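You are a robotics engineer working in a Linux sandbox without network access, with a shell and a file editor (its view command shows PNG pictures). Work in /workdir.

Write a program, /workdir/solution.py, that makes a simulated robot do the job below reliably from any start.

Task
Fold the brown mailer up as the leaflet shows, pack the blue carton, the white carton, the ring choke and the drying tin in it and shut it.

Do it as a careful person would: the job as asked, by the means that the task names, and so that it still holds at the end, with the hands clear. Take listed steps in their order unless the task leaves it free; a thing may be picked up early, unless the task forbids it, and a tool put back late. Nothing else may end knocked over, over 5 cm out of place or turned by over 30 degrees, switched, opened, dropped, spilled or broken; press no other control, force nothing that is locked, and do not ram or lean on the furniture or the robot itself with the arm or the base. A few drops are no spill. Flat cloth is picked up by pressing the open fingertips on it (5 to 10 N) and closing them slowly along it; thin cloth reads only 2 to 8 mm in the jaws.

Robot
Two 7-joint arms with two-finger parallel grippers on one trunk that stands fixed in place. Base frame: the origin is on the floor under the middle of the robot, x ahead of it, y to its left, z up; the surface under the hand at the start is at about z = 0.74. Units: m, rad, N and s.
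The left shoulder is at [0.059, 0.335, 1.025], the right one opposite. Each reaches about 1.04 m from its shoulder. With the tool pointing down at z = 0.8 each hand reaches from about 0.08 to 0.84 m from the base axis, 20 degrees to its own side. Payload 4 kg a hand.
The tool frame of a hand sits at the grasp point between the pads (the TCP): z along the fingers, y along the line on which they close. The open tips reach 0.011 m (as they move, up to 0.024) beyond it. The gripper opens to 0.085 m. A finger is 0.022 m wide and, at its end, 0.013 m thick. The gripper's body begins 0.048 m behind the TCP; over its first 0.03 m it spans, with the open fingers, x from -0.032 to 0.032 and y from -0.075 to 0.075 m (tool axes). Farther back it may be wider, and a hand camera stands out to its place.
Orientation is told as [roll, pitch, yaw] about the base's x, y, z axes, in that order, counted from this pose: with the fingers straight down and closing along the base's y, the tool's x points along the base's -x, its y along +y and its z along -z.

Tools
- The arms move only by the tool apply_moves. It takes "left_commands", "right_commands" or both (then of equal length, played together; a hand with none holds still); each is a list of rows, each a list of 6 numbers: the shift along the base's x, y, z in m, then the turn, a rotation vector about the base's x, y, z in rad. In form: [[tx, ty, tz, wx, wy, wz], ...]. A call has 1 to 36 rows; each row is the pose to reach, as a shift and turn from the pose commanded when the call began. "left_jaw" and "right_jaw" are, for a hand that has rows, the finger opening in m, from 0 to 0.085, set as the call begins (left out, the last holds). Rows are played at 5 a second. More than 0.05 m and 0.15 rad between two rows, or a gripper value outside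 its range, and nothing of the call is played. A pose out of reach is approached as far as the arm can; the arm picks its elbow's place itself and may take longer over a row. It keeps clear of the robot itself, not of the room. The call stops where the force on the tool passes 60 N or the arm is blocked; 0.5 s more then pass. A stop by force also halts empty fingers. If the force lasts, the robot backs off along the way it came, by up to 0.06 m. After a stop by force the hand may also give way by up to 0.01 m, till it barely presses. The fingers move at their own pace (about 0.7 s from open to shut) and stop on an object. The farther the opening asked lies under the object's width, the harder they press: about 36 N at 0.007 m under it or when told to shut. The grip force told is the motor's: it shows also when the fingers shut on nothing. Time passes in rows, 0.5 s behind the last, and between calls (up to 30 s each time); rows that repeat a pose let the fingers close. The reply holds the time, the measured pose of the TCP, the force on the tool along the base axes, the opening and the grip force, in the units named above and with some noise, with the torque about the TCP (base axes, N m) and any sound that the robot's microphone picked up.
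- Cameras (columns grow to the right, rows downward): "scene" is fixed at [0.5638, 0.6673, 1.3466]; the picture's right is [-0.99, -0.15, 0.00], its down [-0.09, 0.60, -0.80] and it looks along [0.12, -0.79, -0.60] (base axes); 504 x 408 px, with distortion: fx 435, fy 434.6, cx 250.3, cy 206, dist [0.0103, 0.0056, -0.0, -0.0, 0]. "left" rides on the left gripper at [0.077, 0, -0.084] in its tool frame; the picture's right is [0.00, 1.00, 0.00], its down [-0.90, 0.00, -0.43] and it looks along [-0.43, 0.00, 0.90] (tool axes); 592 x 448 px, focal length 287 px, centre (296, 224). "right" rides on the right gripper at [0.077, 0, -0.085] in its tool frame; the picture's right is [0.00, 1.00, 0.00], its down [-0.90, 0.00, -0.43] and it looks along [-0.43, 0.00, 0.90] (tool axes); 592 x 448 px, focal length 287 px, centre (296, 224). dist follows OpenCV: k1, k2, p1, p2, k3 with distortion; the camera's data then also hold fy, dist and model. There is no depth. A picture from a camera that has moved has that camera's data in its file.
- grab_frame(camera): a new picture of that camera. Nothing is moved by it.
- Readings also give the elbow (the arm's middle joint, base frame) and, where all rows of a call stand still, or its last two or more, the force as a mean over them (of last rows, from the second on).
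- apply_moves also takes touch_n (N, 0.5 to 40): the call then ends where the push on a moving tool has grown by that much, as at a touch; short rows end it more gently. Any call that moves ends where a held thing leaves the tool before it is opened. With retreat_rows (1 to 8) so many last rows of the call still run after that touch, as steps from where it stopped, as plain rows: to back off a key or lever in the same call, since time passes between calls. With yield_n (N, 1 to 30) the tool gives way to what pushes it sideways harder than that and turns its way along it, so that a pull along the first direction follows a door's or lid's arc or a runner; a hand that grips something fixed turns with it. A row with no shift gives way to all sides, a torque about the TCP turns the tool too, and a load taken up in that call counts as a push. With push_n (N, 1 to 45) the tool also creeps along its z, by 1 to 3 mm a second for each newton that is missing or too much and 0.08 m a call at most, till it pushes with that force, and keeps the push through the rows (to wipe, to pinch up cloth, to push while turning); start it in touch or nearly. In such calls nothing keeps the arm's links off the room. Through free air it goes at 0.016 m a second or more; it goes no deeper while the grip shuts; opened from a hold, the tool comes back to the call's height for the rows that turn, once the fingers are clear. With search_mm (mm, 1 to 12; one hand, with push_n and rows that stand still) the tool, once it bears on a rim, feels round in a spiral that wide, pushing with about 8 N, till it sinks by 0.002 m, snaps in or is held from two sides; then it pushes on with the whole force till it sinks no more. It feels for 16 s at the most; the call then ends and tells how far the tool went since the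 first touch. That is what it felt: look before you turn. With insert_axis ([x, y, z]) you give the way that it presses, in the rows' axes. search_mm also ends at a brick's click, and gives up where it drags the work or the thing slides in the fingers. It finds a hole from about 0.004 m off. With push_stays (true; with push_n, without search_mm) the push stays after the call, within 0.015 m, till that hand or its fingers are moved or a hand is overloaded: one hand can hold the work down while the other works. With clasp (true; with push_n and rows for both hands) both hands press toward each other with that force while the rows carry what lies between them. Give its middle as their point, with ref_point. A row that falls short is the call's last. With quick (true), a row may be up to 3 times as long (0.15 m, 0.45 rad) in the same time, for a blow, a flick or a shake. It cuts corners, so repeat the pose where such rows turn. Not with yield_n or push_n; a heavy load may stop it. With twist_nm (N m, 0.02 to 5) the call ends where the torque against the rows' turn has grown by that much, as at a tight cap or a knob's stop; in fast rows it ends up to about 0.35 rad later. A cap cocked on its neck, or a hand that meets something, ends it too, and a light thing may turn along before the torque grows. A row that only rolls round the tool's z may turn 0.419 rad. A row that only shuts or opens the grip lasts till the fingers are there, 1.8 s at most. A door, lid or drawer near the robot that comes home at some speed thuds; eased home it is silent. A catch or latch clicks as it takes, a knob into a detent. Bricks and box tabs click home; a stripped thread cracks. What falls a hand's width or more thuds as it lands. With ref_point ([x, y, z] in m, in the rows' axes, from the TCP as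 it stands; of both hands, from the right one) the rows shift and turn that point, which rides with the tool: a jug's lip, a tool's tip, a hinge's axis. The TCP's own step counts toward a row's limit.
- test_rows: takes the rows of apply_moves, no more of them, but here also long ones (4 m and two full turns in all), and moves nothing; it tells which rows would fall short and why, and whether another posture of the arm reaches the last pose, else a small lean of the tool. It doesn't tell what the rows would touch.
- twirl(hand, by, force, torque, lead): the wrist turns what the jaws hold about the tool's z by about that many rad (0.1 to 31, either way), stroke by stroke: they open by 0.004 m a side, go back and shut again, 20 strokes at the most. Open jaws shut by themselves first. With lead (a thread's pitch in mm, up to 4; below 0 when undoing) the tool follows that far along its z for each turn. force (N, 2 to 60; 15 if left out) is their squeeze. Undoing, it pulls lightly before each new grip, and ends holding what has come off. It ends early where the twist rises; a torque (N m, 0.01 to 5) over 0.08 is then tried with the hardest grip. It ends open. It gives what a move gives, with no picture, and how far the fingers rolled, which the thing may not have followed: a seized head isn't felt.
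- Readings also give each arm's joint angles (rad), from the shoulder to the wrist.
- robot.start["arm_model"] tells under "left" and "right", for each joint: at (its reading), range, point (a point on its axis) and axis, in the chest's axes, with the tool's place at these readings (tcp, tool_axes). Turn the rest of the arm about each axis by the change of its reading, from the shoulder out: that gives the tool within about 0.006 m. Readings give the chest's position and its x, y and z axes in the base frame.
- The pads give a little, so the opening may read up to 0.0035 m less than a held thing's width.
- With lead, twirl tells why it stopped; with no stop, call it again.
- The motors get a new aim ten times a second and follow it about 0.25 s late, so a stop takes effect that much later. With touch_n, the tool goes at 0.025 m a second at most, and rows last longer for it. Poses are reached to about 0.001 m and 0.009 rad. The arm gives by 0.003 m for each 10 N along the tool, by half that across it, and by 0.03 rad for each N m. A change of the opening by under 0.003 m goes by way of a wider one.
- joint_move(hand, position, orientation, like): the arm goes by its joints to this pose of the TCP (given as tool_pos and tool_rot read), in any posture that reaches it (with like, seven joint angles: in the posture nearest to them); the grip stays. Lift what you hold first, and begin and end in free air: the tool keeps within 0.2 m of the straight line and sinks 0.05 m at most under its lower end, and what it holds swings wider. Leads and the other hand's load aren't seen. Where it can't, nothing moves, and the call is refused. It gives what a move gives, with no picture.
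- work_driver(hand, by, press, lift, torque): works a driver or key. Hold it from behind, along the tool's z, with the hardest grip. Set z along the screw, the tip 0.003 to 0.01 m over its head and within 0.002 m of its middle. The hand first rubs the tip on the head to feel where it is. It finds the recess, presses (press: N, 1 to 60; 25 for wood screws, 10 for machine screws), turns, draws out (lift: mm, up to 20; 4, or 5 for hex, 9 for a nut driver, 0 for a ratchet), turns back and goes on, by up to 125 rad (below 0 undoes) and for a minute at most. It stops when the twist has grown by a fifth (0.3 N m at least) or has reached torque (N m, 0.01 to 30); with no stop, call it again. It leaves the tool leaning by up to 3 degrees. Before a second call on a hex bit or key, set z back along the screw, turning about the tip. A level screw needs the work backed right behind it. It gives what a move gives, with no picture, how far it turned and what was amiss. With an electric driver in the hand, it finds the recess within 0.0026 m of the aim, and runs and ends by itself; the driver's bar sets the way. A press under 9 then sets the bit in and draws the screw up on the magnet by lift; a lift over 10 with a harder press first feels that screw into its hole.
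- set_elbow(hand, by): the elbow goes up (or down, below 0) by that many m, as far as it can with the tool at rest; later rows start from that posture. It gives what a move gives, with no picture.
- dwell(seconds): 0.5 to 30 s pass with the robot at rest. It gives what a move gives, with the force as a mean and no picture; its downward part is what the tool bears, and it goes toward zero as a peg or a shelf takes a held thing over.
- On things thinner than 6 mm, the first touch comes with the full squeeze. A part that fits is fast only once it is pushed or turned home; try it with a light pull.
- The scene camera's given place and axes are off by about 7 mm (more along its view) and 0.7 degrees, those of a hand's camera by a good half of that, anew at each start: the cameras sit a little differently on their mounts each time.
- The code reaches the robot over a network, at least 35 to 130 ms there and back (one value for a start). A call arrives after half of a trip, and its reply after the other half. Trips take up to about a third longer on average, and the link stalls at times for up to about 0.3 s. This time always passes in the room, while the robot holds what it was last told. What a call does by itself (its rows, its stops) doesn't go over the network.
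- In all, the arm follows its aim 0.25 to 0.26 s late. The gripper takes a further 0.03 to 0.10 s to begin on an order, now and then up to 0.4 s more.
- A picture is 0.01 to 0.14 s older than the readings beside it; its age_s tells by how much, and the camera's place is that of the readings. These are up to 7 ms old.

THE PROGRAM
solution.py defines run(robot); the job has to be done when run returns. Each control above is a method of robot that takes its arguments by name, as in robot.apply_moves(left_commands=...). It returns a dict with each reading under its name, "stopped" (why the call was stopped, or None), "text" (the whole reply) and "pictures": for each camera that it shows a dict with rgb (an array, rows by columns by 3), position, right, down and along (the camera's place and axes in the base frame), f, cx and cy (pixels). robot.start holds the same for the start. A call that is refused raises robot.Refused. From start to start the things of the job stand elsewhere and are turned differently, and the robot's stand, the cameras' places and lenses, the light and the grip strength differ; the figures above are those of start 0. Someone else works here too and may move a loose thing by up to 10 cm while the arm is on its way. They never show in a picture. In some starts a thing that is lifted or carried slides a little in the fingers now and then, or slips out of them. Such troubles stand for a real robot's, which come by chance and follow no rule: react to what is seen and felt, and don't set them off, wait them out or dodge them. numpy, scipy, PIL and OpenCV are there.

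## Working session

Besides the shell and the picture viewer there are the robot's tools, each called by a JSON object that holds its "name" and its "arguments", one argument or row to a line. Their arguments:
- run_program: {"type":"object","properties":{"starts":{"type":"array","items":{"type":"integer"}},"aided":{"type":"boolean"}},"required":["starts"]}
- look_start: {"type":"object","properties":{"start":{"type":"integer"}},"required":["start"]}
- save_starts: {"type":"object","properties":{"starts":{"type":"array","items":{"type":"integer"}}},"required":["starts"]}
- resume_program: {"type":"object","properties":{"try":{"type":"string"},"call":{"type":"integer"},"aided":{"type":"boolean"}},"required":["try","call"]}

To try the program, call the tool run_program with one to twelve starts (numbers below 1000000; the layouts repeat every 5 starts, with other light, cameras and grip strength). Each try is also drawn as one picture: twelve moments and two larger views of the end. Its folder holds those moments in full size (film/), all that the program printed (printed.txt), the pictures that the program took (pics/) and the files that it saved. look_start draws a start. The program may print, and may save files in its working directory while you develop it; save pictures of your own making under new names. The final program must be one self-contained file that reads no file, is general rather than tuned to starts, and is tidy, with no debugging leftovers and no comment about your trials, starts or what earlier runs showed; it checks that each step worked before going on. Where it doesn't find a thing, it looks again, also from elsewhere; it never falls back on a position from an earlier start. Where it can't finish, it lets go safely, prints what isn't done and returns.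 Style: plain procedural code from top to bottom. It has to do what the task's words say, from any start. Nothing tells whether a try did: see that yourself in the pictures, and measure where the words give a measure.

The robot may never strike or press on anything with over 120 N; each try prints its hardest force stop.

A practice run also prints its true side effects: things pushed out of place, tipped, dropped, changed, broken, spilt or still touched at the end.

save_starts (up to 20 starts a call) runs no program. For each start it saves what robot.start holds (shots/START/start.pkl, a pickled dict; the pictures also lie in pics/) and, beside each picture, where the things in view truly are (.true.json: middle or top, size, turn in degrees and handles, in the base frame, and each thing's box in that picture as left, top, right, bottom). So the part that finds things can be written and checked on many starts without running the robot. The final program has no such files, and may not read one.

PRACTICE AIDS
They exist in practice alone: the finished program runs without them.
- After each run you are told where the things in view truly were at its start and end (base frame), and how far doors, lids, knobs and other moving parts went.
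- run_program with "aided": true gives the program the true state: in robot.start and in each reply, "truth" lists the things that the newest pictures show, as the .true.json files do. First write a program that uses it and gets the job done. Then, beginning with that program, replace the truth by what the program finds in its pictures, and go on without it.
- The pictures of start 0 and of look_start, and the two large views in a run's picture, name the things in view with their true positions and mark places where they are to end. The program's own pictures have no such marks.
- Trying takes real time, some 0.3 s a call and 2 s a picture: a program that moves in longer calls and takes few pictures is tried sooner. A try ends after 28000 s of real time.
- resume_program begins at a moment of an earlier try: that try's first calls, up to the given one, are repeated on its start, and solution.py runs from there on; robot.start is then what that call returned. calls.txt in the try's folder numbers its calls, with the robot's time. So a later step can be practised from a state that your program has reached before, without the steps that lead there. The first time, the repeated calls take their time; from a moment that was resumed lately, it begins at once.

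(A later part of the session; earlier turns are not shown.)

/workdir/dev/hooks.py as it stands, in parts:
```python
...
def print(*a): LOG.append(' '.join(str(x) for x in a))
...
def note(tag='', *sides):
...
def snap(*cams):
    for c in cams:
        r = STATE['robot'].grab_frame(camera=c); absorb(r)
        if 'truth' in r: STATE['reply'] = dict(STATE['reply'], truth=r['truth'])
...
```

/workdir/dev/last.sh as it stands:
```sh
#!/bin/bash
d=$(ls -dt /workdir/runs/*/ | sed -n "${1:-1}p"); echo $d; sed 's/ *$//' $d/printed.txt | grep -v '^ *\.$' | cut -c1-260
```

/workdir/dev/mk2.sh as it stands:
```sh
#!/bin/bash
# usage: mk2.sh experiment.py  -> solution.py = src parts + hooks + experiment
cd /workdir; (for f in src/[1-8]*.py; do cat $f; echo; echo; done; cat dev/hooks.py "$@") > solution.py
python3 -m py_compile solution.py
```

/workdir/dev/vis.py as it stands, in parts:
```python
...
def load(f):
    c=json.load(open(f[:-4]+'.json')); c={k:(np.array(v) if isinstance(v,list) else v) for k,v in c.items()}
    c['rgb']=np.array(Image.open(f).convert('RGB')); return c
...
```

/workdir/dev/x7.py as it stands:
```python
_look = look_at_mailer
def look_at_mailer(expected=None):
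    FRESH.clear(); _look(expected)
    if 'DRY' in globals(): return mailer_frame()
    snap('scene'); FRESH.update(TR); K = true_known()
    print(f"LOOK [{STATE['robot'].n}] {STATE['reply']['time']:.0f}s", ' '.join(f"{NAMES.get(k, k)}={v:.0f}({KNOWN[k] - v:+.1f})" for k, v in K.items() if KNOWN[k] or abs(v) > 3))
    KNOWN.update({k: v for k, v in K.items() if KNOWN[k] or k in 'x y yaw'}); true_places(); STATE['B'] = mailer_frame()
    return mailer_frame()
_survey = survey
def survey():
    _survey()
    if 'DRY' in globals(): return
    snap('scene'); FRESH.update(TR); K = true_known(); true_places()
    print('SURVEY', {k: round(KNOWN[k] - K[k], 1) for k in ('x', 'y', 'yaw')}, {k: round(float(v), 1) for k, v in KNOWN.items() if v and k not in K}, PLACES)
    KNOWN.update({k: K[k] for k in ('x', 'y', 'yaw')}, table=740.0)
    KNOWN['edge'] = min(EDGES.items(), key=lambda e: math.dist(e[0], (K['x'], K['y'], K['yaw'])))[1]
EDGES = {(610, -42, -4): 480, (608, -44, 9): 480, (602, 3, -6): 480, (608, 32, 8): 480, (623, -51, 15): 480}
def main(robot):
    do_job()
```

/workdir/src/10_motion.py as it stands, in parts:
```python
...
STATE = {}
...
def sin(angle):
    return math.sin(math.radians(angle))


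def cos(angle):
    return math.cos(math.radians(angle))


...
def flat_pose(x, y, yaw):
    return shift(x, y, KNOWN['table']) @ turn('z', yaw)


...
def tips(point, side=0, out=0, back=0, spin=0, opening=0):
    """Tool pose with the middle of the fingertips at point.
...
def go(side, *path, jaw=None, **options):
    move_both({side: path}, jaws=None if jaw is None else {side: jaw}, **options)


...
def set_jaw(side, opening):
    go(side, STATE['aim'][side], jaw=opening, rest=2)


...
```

```bash
cd /workdir; cat > dev/log.sh <<'EOF'
#!/bin/bash
# log.sh runs/DIR [grep pattern] [width]
sed 's/ *$//' $1/printed.txt | grep -v '^ *\.$' | sed 's/; the commanded pose is now the measured one//; s/apply_moves stopped in //; s/np.float64//g' | grep -E "${2:-.}" | cut -c1-${3:-210}
EOF
chmod +x dev/log.sh; dev/log.sh runs/035_start2 . 200 | grep -v "ear 90\|ear done\|pressed\|front [48]\|    Q" | head -60
```

```text
SURVEY {'x': (-0.7), 'y': (-0.2), 'yaw': (-0.3)} {(1, 'right'): -2.1, (1, 'down'): 0.6, (1, 'along'): -0.1, (1, 'pitch'): -0.2, (1, 'pan'): -0.1, (1, 'roll'): -0.3, (-1, 'right'): -0.1, (-1, 'down'): 
LOOK [19] 25s x=602(-0.7) y=3(-0.4) yaw=-6(-0.3)
LOOK [27] 41s x=557(-0.8) y=2(-0.1) yaw=-2(+0.4)
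LOOK [35] 54s x=554(-0.8) y=1(-0.5) yaw=0(-0.3)
[38] 66s tipped | r [-110, 0, -3] F[0.1, -0.8, 1.5] w50.5 e0.09 | FW=-3.8 M[548, 1, 768] y0 t20
[42] 75s held | l [170, 81, 90] F[-0.0, 0.3, -2.6] w20.7 e0.43 | r [-8, 0, 12] F[2.3, -0.1, 10.6] w50.9 e0.06 | BW=30.6 L=8.5 M[551, 2, 742] y0 t0
   !43 limit left 7
[43] 81s lid | l [-42, 80, 83] F[5.6, -1.9, 7.0] w22.1 e0.62 | r [-9, 1, 12] F[-0.1, 0.2, 10.1] w51.1 e0.06 | BW=135.8 L=1.7 LBE=-2.6 LLW=1.7 M[550, 2, 741] y0 t0
LOOK [53] 112s x=549(-1.4) y=2(-0.5) yaw=0(+0.5)
[56] 124s hold | r [-24, 12, 6] F[-3.7, -3.3, 14.1] w0.0 e-0.24 | BW=78.9 M[549, 2, 741] y0 t0
[61] 135s hold | l [-97, 18, 16] F[0.1, 0.0, -0.2] w0.0 e-0.03 | r [16, 12, 6] F[-3.7, -3.6, 14.0] w0.0 e-0.24 | BW=76.3 FW=39.1 M[550, 2, 741] y-1 t0
[63] 141s front 135 | l [-35, 17, 33] F[-2.7, -0.0, 1.8] w0.0 e0.02 | r [18, 13, 6] F[-0.1, -1.7, 12.4] w0.0 e-0.24 | BW=75.1 FW=124.3 M[553, 4, 741] y-1 t0
LOOK [71] 167s x=552(-0.1) y=3(-0.5) yaw=-1(+0.2)
[74] 174s pinched | r [-66, -19, 24] F[-0.0, -0.1, -0.1] w2.6 e-0.29 | BW=75.0 FW=72.7 M[552, 3, 742] y-1 t0
[79] 186s ear 150 | l [-43, 74, 34] F[0.7, 0.3, 0.4] w0.0 e0.43 | r [-66, -19, 24] F[-0.6, -0.7, 5.4] w3.2 e-0.29 | BW=74.8 FW=72.6 LFE=149.9 M[552, 3, 741] y-1 t0
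[85] 200s ear 150 | l [41, 74, 33] F[-0.2, 1.0, 0.5] w0.0 e0.46 | r [-66, -20, 23] F[-1.0, -1.4, 4.9] w3.2 e-0.29 | BW=71.8 FW=72.9 LBE=140.7 LFE=85.4 M[552, 1, 741] y-1 t0
   !90 apply_moves [0.2895, -0.522, 1.3231]
LOOK [93] 213s LFE=85(-1.3) LBE=80(+3.7) x=551(-0.6) y=3(-0.8) yaw=-1(+0.4)
[96] 220s pinched | l [-67, 20, 24] F[0.0, -0.1, 0.4] w2.8 e0.30 | BW=70.8 FW=72.6 LBE=80.3 LFE=85.3 M[550, 3, 741] y-1 t0
   !98 apply_moves [0.3545, -0.5246, 1.2529]
   !99 set_elbow  right hand out of reach, approached as far as the arm can: row 1
   !99 set_elbow [0.3759, -0.4423, 1.2829]
[102] 234s ear 150 | r [-42, -74, 34] F[0.4, -0.4, 0.2] w0.0 e-0.38 | l [-66, 20, 24] F[-0.2, 1.1, 5.1] w3.2 e0.31 | BW=70.7 FW=72.3 LBE=80.3 LFE=85.3 RFE=147.5 M[551, 3, 741] y-1 t0
[108] 248s ear 150 | r [44, -73, 34] F[-0.4, -0.6, 0.6] w0.0 e-0.40 | l [-66, 21, 24] F[-0.2, 1.3, 5.2] w3.2 e0.31 | BW=69.7 FW=72.5 LFE=85.3 RBE=142.8 RFE=84.3 M[551, 4, 741] y0 t0
LOOK [116] 260s LFE=85(+0.8) LBE=80(-3.3) RFE=84(-0.3) RBE=82(+2.5) x=550(-0.6) y=3(-0.7) yaw=-1(+0.2)
[119] 267s pinched | l [-67, 20, 24] F[0.2, -0.1, 0.5] w2.9 e0.30 | BW=68.2 FW=72.1 LBE=80.3 LFE=85.3 RBE=81.4 RFE=84.3 M[549, 3, 741] y-1 t0
   !122 apply_moves [0.3737, -0.522, 1.2323]
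[123] 274s rocked | l [-61, 26, 37] F[0.2, 0.4, 1.0] w2.9 e0.41 | BW=68.6 FW=87.6 LBE=80.2 LFE=85.2 LOW=8.6 RFE=84.2 M[550, 6, 757] y-1 t9
   !124 set_elbow  right hand out of reach, approached as far as the arm can: row 1
   !124 set_elbow [0.3798, -0.4997, 1.2369]
[126] 278s flat | r [0, -206, 14] F[0.3, -0.7, 0.1] w0.0 e-0.48 | l [-60, 21, 25] F[-0.6, 2.0, 7.5] w2.9 e0.34 | BW=68.6 FW=87.8 LBE=80.2 LFE=85.2 RBE=81.4 RFE=84.2 RIW=5.1 ROW=11.0 RWT=5.9 M[550, 4, 
[127] 284s creased | r [0, -80, 100] F[-0.2, -1.8, -0.0] w0.0 e-0.40 | l [-60, 21, 25] F[-0.7, 1.7, 7.6] w2.9 e0.33 | FW=87.7 LBE=80.2 LFE=85.2 RBE=92.0 RFE=90.1 RIW=13.0 ROW=90.5 RWT=16.2 M[550, 4, 7
[128] 286s free | BW=68.6 FW=87.7 LBE=80.2 LFE=85.2 RFE=84.3 ROW=45.1 RWT=3.6 M[550, 4, 741] y-1 t0
LOOK [136] 294s LFE=85(+0.1) LBE=80(+0.1) RBE=81(+0.1) ROW=45(-0.5) RWT=4(+3.7) RIW=1(-2.2) x=551(-0.9) y=4(-0.4) yaw=-1(+0.1)
[138] 301s ears 70 | l [1, 99, 61] F[-0.8, 0.7, 6.0] w70.5 e0.25 | BW=68.3 FW=74.6 LBE=80.1 LFE=85.3 M[551, 4, 741] y-1 t0
[139] 302s ears 50 | l [1, 99, 57] F[-0.7, 0.2, 6.4] w48.6 e0.25 | BW=79.9 FW=85.1 LBE=80.6 LFE=85.5 M[551, 4, 741] y-1 t0
[140] 304s ears 30 | l [0, 99, 52] F[-0.9, 0.1, 5.4] w29.6 e0.25 | BW=89.8 FW=88.8 LBE=80.3 LFE=85.3 M[551, 4, 741] y-1 t0
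[141] 305s ears 14 | l [2, 99, 48] F[1.0, 1.0, 5.6] w13.5 e0.25 | BW=92.3 FW=85.6 LBE=80.6 LFE=85.6 M[551, 4, 741] y-1 t0
[144] 316s rolled | r [-1, -83, 18] F[0.5, 1.1, 0.5] w45.6 e-0.07 | l [2, 99, 48] F[0.2, 0.3, 6.4] w13.5 e0.25 | LBE=83.4 LFE=88.4 RBE=89.5 RFE=89.4 RIW=75.3 ROW=89.1 RWT=73.1 M[549, 6, 741] y-2 t0
[145] 318s close 32 | r [0, -86, 19] F[-0.0, 1.5, 0.6] w32.1 e-0.07 | l [2, 99, 48] F[0.5, 0.0, 6.4] w13.5 e0.25 | LBE=83.1 LFE=87.9 RBE=89.5 RFE=89.3 RIW=84.8 ROW=88.1 RWT=72.8 M[549, 6, 741] y-2 t0
[146] 320s close 23 | r [0, -90, 20] F[0.2, 1.6, -0.2] w23.5 e-0.07 | l [2, 99, 48] F[-0.0, 0.5, 6.4] w13.5 e0.25 | LBE=82.4 LFE=87.3 RBE=89.5 RFE=89.4 RIW=94.0 ROW=88.8 RWT=72.1 M[549, 5, 743] y-2 t1
[147] 322s close 16 | r [0, -93, 21] F[0.2, 1.9, -0.4] w15.8 e-0.08 | l [2, 99, 48] F[0.3, 0.0, 6.3] w13.5 e0.25 | LBE=81.7 LFE=86.6 RBE=89.5 RFE=89.5 RIW=101.5 ROW=89.4 RWT=71.8 M[549, 4, 743] y-2 t1
[148] 324s close 8 | r [0, -96, 22] F[0.9, 0.7, -0.2] w10.1 e-0.08 | l [1, 99, 48] F[-0.0, 0.2, 6.5] w13.5 e0.25 | LBE=80.6 LFE=85.6 RBE=89.6 RFE=89.6 RIW=110.2 ROW=89.9 RWT=69.3 M[550, 3, 744] y-1 t1
[149] 326s drag 17 | r [0, -96, 17] F[-0.4, -2.7, 1.1] w9.6 e-0.08 | l [2, 98, 48] F[-0.4, -0.4, 6.0] w13.5 e0.25 | LBE=80.3 LFE=85.4 RBE=89.6 RFE=89.6 RIW=110.6 ROW=90.0 RWT=69.2 M[550, 3, 741] y-1 t
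[150] 327s drag 12 | r [1, -96, 14] F[-0.1, -2.3, 3.4] w9.6 e-0.08 | l [2, 99, 48] F[-0.1, 0.6, 6.3] w13.5 e0.25 | LBE=80.1 LFE=85.2 RBE=89.6 RFE=89.6 RIW=111.6 ROW=90.0 RWT=68.4 M[550, 3, 741] y-1 t0
[152] 330s up | LBE=76.3 LFE=75.2 LOW=14.2 RBE=89.3 RFE=89.2 RIW=97.0 ROW=87.4 RWT=54.2 M[550, -13, 766] y-1 t14
[155] 335s press 58 | r [1, -95, 58] F[-0.6, -2.6, -0.1] w11.5 e-0.08 | l [1, 100, 47] F[0.6, 1.5, 5.8] w13.3 e0.25 | LBE=85.8 LFE=83.9 LOW=6.5 RBE=89.6 RFE=89.5 RIW=110.8 ROW=89.8 RWT=65.6 M[552, -1,
[156] 337s press 54 | r [0, -94, 54] F[-0.6, -3.3, 0.4] w10.8 e-0.08 | l [1, 100, 47] F[0.5, 1.4, 6.3] w13.3 e0.25 | LBE=86.6 LFE=84.7 LOW=5.3 RBE=89.6 RFE=89.6 RIW=110.5 ROW=89.9 RWT=66.9 M[551, 0, 7
[157] 338s press 50 | r [1, -94, 50] F[-0.0, -2.6, 0.0] w10.2 e-0.08 | l [1, 99, 47] F[0.2, 1.2, 6.0] w13.3 e0.25 | LBE=87.5 LFE=85.4 LOW=4.2 RBE=89.6 RFE=89.6 RIW=110.5 ROW=89.9 RWT=67.9 M[552, 1, 74
[158] 340s press 46 | r [0, -94, 45] F[-0.4, -2.1, -0.2] w10.5 e-0.08 | l [1, 99, 47] F[0.4, 0.9, 6.4] w13.3 e0.25 | LBE=88.3 LFE=86.2 LOW=2.7 RBE=89.6 RFE=89.6 RIW=110.6 ROW=90.0 RWT=69.4 M[551, 3, 7
LOOK [166] 350s FW=86(+1.0) BW=88(-0.3) LFE=82(-13.0) RFE=90(-0.5) RBE=90(-0.5) ROW=90(-0.0) RWT=60(+34.5) RIW=120(-35.0) x=462(+69.0) y=-222(+172.4) yaw=89(-89.6)
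   !167 apply_moves  heard: thud, thud heard: thud, thud
[169] 359s pinched | r [-60, -20, 25] F[0.0, -0.1, -0.2] w0.0 e-0.42 |  M[287, -377, 91] y-72 t127
[173] 368s rocked | r [-59, -26, 38] F[0.2, 0.1, 0.1] w0.0 e-0.41 |  M[287, -377, 91] y-72 t128
[175] 371s flat | l [1, 204, 13] F[0.0, -0.2, -0.2] w0.0 e-0.04 | r [-60, -21, 22] F[-0.0, 0.2, -0.3] w0.0 e-0.42 |  M[287, -377, 91] y-72 t128
   !176 apply_moves  left hand out of reach, approached as far as the arm can: row 4 (row 4: the arm would meet the other arm; short by 0.009 m and 0.0 rad)
    robot = Spy(robot); begin(robot); absorb(robot.start); main(robot)
                                                           ~~~~^^^^^^^
  File "solution.py", line 990, in main
    do_job()
```

```bash
cd /workdir; for k in 0 3 4; do echo == $k; dev/log.sh runs/035_start$k "ears 14|rolled|close 8|drag 12|heard" 230 | head -5 | sed 's/ | l \[[^|]*|/|/'; done; echo == 1; dev/log.sh runs/035_start1 "LOOK|ear 150|front 135|rocked|flat|creased|free|MOVED|!" 190 | sed -n '4,30p' | grep -v set_elbow; dev/log.sh runs/035_start2 "  Q" | tr '\n' ' ' | sed 's/  */ /g; s/, /,/g'
```

```text
== 0
[150] 318s ears 14| BW=92.2 FW=90.7 LBE=77.9 LFE=83.2 M[554, 1, 741] y-1 t0
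[153] 329s rolled | r [0, -83, 19] F[-0.2, 1.3, 1.5] w44.9 e-0.07| LBE=78.8 LFE=84.5 RBE=89.9 RFE=89.9 RIW=46.1 ROW=90.4 RWT=99.4 M[552, 2, 741] y-1 t0
[157] 337s close 8 | r [0, -97, 21] F[0.2, -2.6, 0.1] w9.0 e-0.08| LBE=75.7 LFE=81.3 RBE=89.6 RFE=89.6 RIW=110.2 ROW=90.0 RWT=69.9 M[552, -1, 742] y-1 t0
[159] 340s drag 12 | r [0, -96, 19] F[-2.9, -4.6, 13.4] w9.0 e-0.08| LBE=76.2 LFE=81.7 RBE=89.6 RFE=89.6 RIW=110.2 ROW=90.0 RWT=69.9 M[552, 0, 741] y-1 t0
   !176 apply_moves  heard: thud heard: thud
== 3
[160] 339s ears 14| BW=92.3 FW=88.5 LBE=78.9 LFE=84.4 M[553, 6, 741] y0 t0
[164] 352s rolled | r [0, -82, 19] F[0.3, 0.5, 1.4] w45.5 e-0.07| LBE=83.8 LFE=89.0 RBE=89.5 RFE=89.5 RIW=75.8 ROW=89.3 RWT=72.6 M[552, 9, 741] y-1 t0
[168] 359s close 8 | r [0, -95, 22] F[0.5, -0.1, 0.0] w9.8 e-0.08| LBE=79.5 LFE=84.9 LOW=1.8 RBE=89.6 RFE=89.6 RIW=110.8 ROW=90.0 RWT=69.2 M[553, 5, 745] y0 t2
[170] 362s drag 12 | r [-1, -95, 16] F[-0.2, -2.6, 5.2] w9.0 e-0.08| LBE=80.3 LFE=85.6 RBE=89.6 RFE=89.6 RIW=110.8 ROW=90.0 RWT=69.2 M[552, 6, 741] y-1 t0
   !187 apply_moves  heard: thud heard: thud
== 4
[156] 346s ears 14| BW=90.2 FW=92.3 LBE=80.6 LFE=84.4 M[553, -1, 742] y-1 t0
[160] 358s rolled | r [-1, -83, 19] F[0.7, 1.0, 0.8] w45.5 e-0.28| LBE=80.5 LFE=84.7 RBE=89.5 RFE=89.5 RIW=76.5 ROW=89.6 RWT=70.4 M[553, 0, 741] y-2 t0
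[164] 365s close 8 | r [1, -96, 22] F[-0.0, 0.6, 0.1] w9.1 e-0.29| LBE=79.0 LFE=83.1 RBE=89.6 RFE=89.6 RIW=110.7 ROW=90.0 RWT=69.3 M[553, -2, 743] y-2 t1
[166] 369s drag 12 | r [1, -96, 18] F[-2.0, -4.5, 10.4] w9.7 e-0.28| LBE=78.3 LFE=82.4 RBE=89.6 RFE=89.6 RIW=110.8 ROW=90.0 RWT=69.2 M[553, -2, 741] y-2 t0
== 1
LOOK [62] 96s x=552(+0.5) y=-3(-0.3) yaw=0(+0.1)
LOOK [80] 156s x=548(-0.3) y=-1(-0.4) yaw=0(+0.4)
[90] 185s front 135 | l [-34, 17, 33] F[-2.0, 0.4, 3.2] w0.0 e0.03 | r [20, 13, 6] F[-0.9, -0.6, 14.0] w0.0 e-0.24 | BW=74.7 FW=123.8 M[553, 1, 741] y-1 t0
LOOK [98] 211s x=552(+1.0) y=0(-0.7) yaw=-1(+0.4)
[106] 229s ear 150 | l [-41, 74, 34] F[0.7, 0.3, 0.1] w0.0 e0.44 | r [-67, -20, 23] F[-1.7, 0.0, 6.5] w3.1 e-0.29 | BW=70.2 FW=72.8 LFE=145.1 M[551, 0, 742] y-1 t0
[112] 243s ear 150 | l [55, 87, 36] F[13.6, 13.1, 3.2] w0.0 e0.49 | r [-71, -26, 25] F[-11.4, -13.0, 13.6] w3.1 e-0.30 | BW=109.5 FW=74.8 LBE=21.7 LFE=82.9 LOW=-6.4 LWT=4.2 M[545, -6, 744] y
LOOK [120] 255s LFE=83(+0.2) LBE=8(+76.0) x=554(+0.9) y=0(-0.6) yaw=0(-0.3)
[129] 276s ear 150 | r [-42, -74, 35] F[0.7, -0.5, 0.2] w0.0 e-0.33 | l [-68, 20, 23] F[-1.8, 0.0, 5.5] w3.2 e0.29 | BW=70.8 FW=72.0 LFE=82.8 RFE=143.5 M[552, 0, 742] y0 t0
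[135] 290s ear 150 | r [54, -95, 36] F[13.9, -20.6, 4.0] w0.0 e-0.35 | l [-74, 29, 23] F[-13.2, 16.4, 12.7] w3.0 e0.30 | BW=100.3 FW=78.1 LFE=82.8 RBE=26.3 RFE=82.4 ROW=-3.1 M[546, 10, 747] 
LOOK [147] 307s LFE=83(+0.1) LBE=7(-0.2) RFE=82(+1.6) RBE=11(+72.8) x=554(+0.9) y=0(-0.1) yaw=-1(+0.6)
   !153 apply_moves [0.3572, -0.5614, 1.2119]
[154] 320s rocked | l [-60, 25, 38] F[0.5, -0.5, 3.1] w3.3 e0.38 | BW=59.7 FW=87.5 LBE=10.5 LFE=82.8 LOW=6.7 LWT=2.0 RFE=82.4 M[555, 2, 758] y-1 t9
[157] 325s flat | r [1, -206, 11] F[0.3, -1.1, 0.0] w0.0 e-0.48 | l [-59, 21, 25] F[-2.0, 2.3, 8.6] w2.9 e0.30 | BW=59.8 FW=87.8 LFE=82.8 RBE=11.3 RFE=82.4 RIW=7.7 ROW=7.1 RWT=8.7 M[554, 2, 
[158] 330s creased | r [1, -80, 98] F[0.1, -1.2, -0.0] w0.0 e-0.39 | l [-58, 21, 24] F[0.3, 0.9, 8.0] w2.9 e0.30 | BW=49.4 FW=87.4 LFE=82.8 RBE=93.2 RFE=90.1 RIW=13.1 ROW=90.4 RWT=16.0 M[556
[159] 333s free | BW=57.9 FW=87.5 LFE=82.8 RBE=56.4 RFE=83.1 ROW=41.5 RWT=3.3 M[555, 1, 741] y-1 t0
LOOK [167] 340s LFE=83(+1.5) LBE=9(+0.4) RBE=55(-21.3) ROW=39(-1.1) RWT=3(-1.6) RIW=1(+3.3) x=556(+0.5) y=2(-0.1) yaw=-1(-0.2)
   !173 apply_moves [0.3353, -0.5526, 1.2514]
   !193 apply_moves  right hand out of reach, approached as far as the arm can: row 10 (row 10: joint 7 at its end (1 is at the shoulder); short by 0.013 m and 0.122 rad)
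   !193 apply_moves [0.418, -0.5477, 0.963]
   !193 limit right 7
 Q 1 [-0.5,1.0,-0.6,1.1,-0.2,1.3,1.8] Q -1 [-0.2,0.7,0.1,1.5,-0.7,1.3,2.2] Q 1 [-0.7,0.8,-0.8,1.5,-0.1,1.1,1.7] Q -1 [-0.2,0.7,0.1,1.6,-0.8,1.3,2.2] 
```

```bash
cd /workdir
python3 - <<'EOF'
import json
for k in range(5):
    R=json.load(open(f'/workdir/runs/035_start{k}/record.json'))
    print(k,[(r['call'],round(r['known']['front wall']),round(r['known']['back wall']),r['truth'].get('BW',{}).get('now')) for r in R if r['side']==1 and r['known']['front wall']][:4])
EOF
cat > dev/x8.py <<'EOF'
def main(robot):
    global SHOW; SHOW = ('RI', 'RO', 'RW')
    blank = STATE['B'] = flat_pose(551, 4, -1); side = -1
    def straddle(v, z, out, opening=45):
        middle = 0, side * (v + opening / 2 * cos(out)), z - opening / 2 * sin(out)
        return blank @ tips(middle, side, out=out, back=20, spin=180, opening=opening)
    go(side, straddle(85, 15, 0, 16), step=2, rest=2); snap('scene'); note('down', side)
    go(side, straddle(86, 12, 0, 16), step=2, rest=2); snap('scene'); note('down', side)
    go(side, straddle(91, 9, 0, 8), step=2, jaw=8, rest=2); snap('scene'); note('close', side)
    go(side, straddle(91, 6, 0, 8), step=2, rest=2); snap('scene'); note('drag', side)
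    set_jaw(side, 40); snap('scene'); note('open', side)
EOF
dev/mk2.sh dev/x8.py; sed -n 145,148p runs/035_start2/calls.txt
```

```text
0 [(78, 74, 79, None), (100, 72, 75, None), (122, 72, 64, None), (142, 71, 63, None)]
1 [(96, 74, 80, None), (118, 73, 75, None), (145, 72, 79, None), (165, 71, 79, None)]
2 [(69, 74, 80, None), (91, 73, 76, None), (114, 73, 71, None), (134, 72, 69, None)]
3 [(87, 74, 80, None), (109, 73, 76, None), (133, 73, 65, None), (153, 72, 63, None)]
4 [(80, 74, 79, None), (102, 72, 75, None), (127, 72, 68, None), (149, 71, 68, None)]
145 318.5 s apply_moves
146 320.2 s apply_moves
147 322.3 s apply_moves
148 323.7 s apply_moves
```

{"name": "resume_program", "arguments": {
  "try": "035_start2",
  "call": 147,
  "aided": true
}}

```text
start 2: the program ran to its end; ended at 331 s after 10 calls; force stops 0; side effects: sp box right inner is still touched; picture: runs/036_start2/film.png
truly, at the start (base frame, m): brown mailer middle [0.602, 0.003, 0.741], turned -96.0 degrees; blue carton middle [0.609, -0.319, 0.751], turned -85.0 degrees; brown mailer inside top [0.606, 0.002, 0.743], turned -96.0 degrees; white carton middle [0.649, 0.289, 0.751], turned -58.0 degrees; ring choke middle [0.727, 0.217, 0.75], turned -57.0 degrees; drying tin middle [0.731, -0.298, 0.75], turned -84.0 degrees; brown mailer right inner wall middle [0.581, -0.188, 0.741], turned to 0.0 degrees (shut 90.0, open 0.0); brown mailer right wall top middle [0.585, -0.156, 0.741], turned to 0.0 degrees (shut 90.0, open 0.0); brown mailer right front ear middle [0.503, -0.108, 0.741], turned to -0.0 degrees (shut 90.0, open 0.0); brown mailer right outer wall middle [0.588, -0.124, 0.741], turned to -0.0 degrees (shut 90.0, open 0.0); brown mailer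 left front ear middle [0.529, 0.133, 0.741], turned to -0.0 degrees (shut 90.0, open 0.0); brown mailer left inner wall middle [0.623, 0.193, 0.741], turned to 0.0 degrees (shut 90.0, open 0.0); brown mailer left wall top middle [0.62, 0.162, 0.741], turned to 0.0 degrees (shut 90.0, open 0.0); brown mailer left outer wall middle [0.616, 0.13, 0.741], turned to -0.0 degrees (shut 90.0, open 0.0); brown mailer right back ear middle [0.675, -0.127, 0.741], turned to 0.0 degrees (shut 90.0, open 0.0); brown mailer front wall middle [0.515, 0.012, 0.741], turned to 0.0 degrees (shut 90.0, open 0.0)
truly, at the end (base frame, m): brown mailer middle [0.535, -0.006, 0.741], turned -91.0 degrees; brown mailer inside top [0.539, -0.007, 0.743], turned -91.0 degrees; white carton middle [0.649, 0.289, 0.751], turned -58.0 degrees; ring choke middle [0.727, 0.217, 0.75], turned -57.0 degrees; brown mailer right inner wall middle [0.534, -0.078, 0.799], turned to 85.0 degrees (shut 90.0, open 0.0); brown mailer right outer wall middle [0.534, -0.106, 0.771], turned to 86.8 degrees (shut 90.0, open 0.0); brown mailer right wall top middle [0.534, -0.107, 0.803], turned to 22.5 degrees (shut 90.0, open 0.0); brown mailer right back ear middle [0.583, -0.103, 0.778], turned to 87.8 degrees (shut 90.0, open 0.0); brown mailer right front ear middle [0.491, -0.101, 0.776], turned to 88.4 degrees (shut 90.0, open 0.0); brown mailer left front ear middle [0.494, 0.093, 0.776], turned to 81.1 degrees (shut 90.0, open 0.0); brown mailer left back ear middle [0.607, 0.113, 0.767], turned to 7.4 degrees (shut 90.0, open 0.0); brown mailer left outer wall middle [0.538, 0.121, 0.742], turned to -0.0 degrees (shut 90.0, open 0.0); brown mailer left wall top middle [0.538, 0.153, 0.742], turned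 to 0.9 degrees (shut 90.0, open 0.0); brown mailer back wall middle [0.609, -0.008, 0.767], turned to 61.1 degrees (shut 90.0, open 0.0); brown mailer left inner wall middle [0.539, 0.185, 0.743], turned to 1.0 degrees (shut 90.0, open 0.0); brown mailer left lid wing middle [0.653, 0.1, 0.844], turned to 1.2 degrees (shut 90.0, open 0.0)
truly, parts that move: brown mailer right inner wall turns from 90 (shut) to 0 (open) degrees: 0 at the start, 0 to 95.2 on the way, 85 at the end; brown mailer right wall top turns from 90 (shut) to 0 (open) degrees: 0 at the start, -0.1 to 26.1 on the way, 22.5 at the end; brown mailer right front ear turns from 90 (shut) to 0 (open) degrees: -0 at the start, -0 to 149.1 on the way, 88.4 at the end; brown mailer right outer wall turns from 90 (shut) to 0 (open) degrees: -0 at the start, -3.3 to 90.4 on the way, 86.8 at the end; brown mailer left front ear turns from 90 (shut) to 0 (open) degrees: -0 at the start, -0 to 149.5 on the way, 81.1 at the end; brown mailer left inner wall turns from 90 (shut) to 0 (open) degrees: 0 at the start, 0 to 1.2 on the way, 1 at the end; brown mailer left wall top turns from 90 (shut) to 0 (open) degrees: 0 at the start, 0 to 5.6 on the way, 0.9 at the end; brown mailer left outer wall turns from 90 (shut) to 0 (open) degrees: -0 at the start, -7.3 to 4.1 on the way, -0 at the end
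                                                                                                                                                                                                                                                                                                                                                                                                                                                                                                                                                                                                                                                                                                                                                                                                                                                                                                                                                                                                                                                                                                                                                                                                                                                                                                                                                                                                                                                                                                                                                                                                                                                                                                                                                                                                                                                                                                                                                                                                                                                                                                                                                                                                                                                                                                                                                                                                                                                                                                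                                                                                                  .
```

```bash
cd /workdir; dev/last.sh
```

```text
/workdir/runs/036_start2/
[2] 319s down | r [-1, -93, 26] F[1.1, -0.2, 8.0] w71.9 e-0.08 | RIW=82.2 ROW=84.2 RWT=23.1 M[535, -6, 741] y-1 t0
[4] 321s down | r [-1, -93, 24] F[1.4, 1.8, 10.6] w71.9 e-0.08 | RIW=86.7 ROW=85.1 RWT=19.7 M[535, -6, 741] y-1 t0
[6] 322s close | r [-1, -93, 23] F[1.0, 3.2, 13.0] w71.9 e-0.08 | RIW=90.6 ROW=86.1 RWT=17.1 M[535, -6, 741] y-1 t0
[8] 324s drag | r [-1, -92, 21] F[-1.5, 4.9, 15.6] w71.9 e-0.08 | RIW=95.2 ROW=87.3 RWT=14.3 M[535, -6, 741] y-1 t0
[10] 331s open | r [-2, -90, 25] F[-1.2, 0.9, 3.8] w68.8 e-0.08 | RIW=85.0 ROW=86.8 RWT=22.5 M[535, -6, 741] y-1 t0
```

```bash
cd /workdir; ls; wc -l src/* dev/*
```

```text
__pycache__
dev
pics
runs
shots
solution.py
src
start0
  223 src/10_motion.py
   64 src/20_mailer.py
  115 src/30_seeing.py
  172 src/50_fold.py
  143 src/60_pack.py
   84 src/70_shut.py
   81 src/80_job.py
   24 dev/col.py
   98 dev/dry.py
   17 dev/e1.py
   20 dev/e2.py
   44 dev/e3.py
   26 dev/e4.py
   22 dev/e5.py
   14 dev/e6.py
   20 dev/e7.py
   11 dev/edge.py
   75 dev/hooks.py
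   28 dev/j7.py
   43 dev/kin.py
    2 dev/last.sh
   92 dev/lib.py
    3 dev/log.sh
    3 dev/mk.sh
    4 dev/mk2.sh
   15 dev/mont.py
   22 dev/off.py
   16 dev/post.py
   57 dev/t.py
    7 dev/v1.py
   19 dev/vis.py
    1 dev/x0.py
   20 dev/x1.py
   10 dev/x2.py
    7 dev/x3.py
   13 dev/x4.py
    6 dev/x5.py
    8 dev/x6.py
   19 dev/x7.py
   11 dev/x8.py
 1659 total
```

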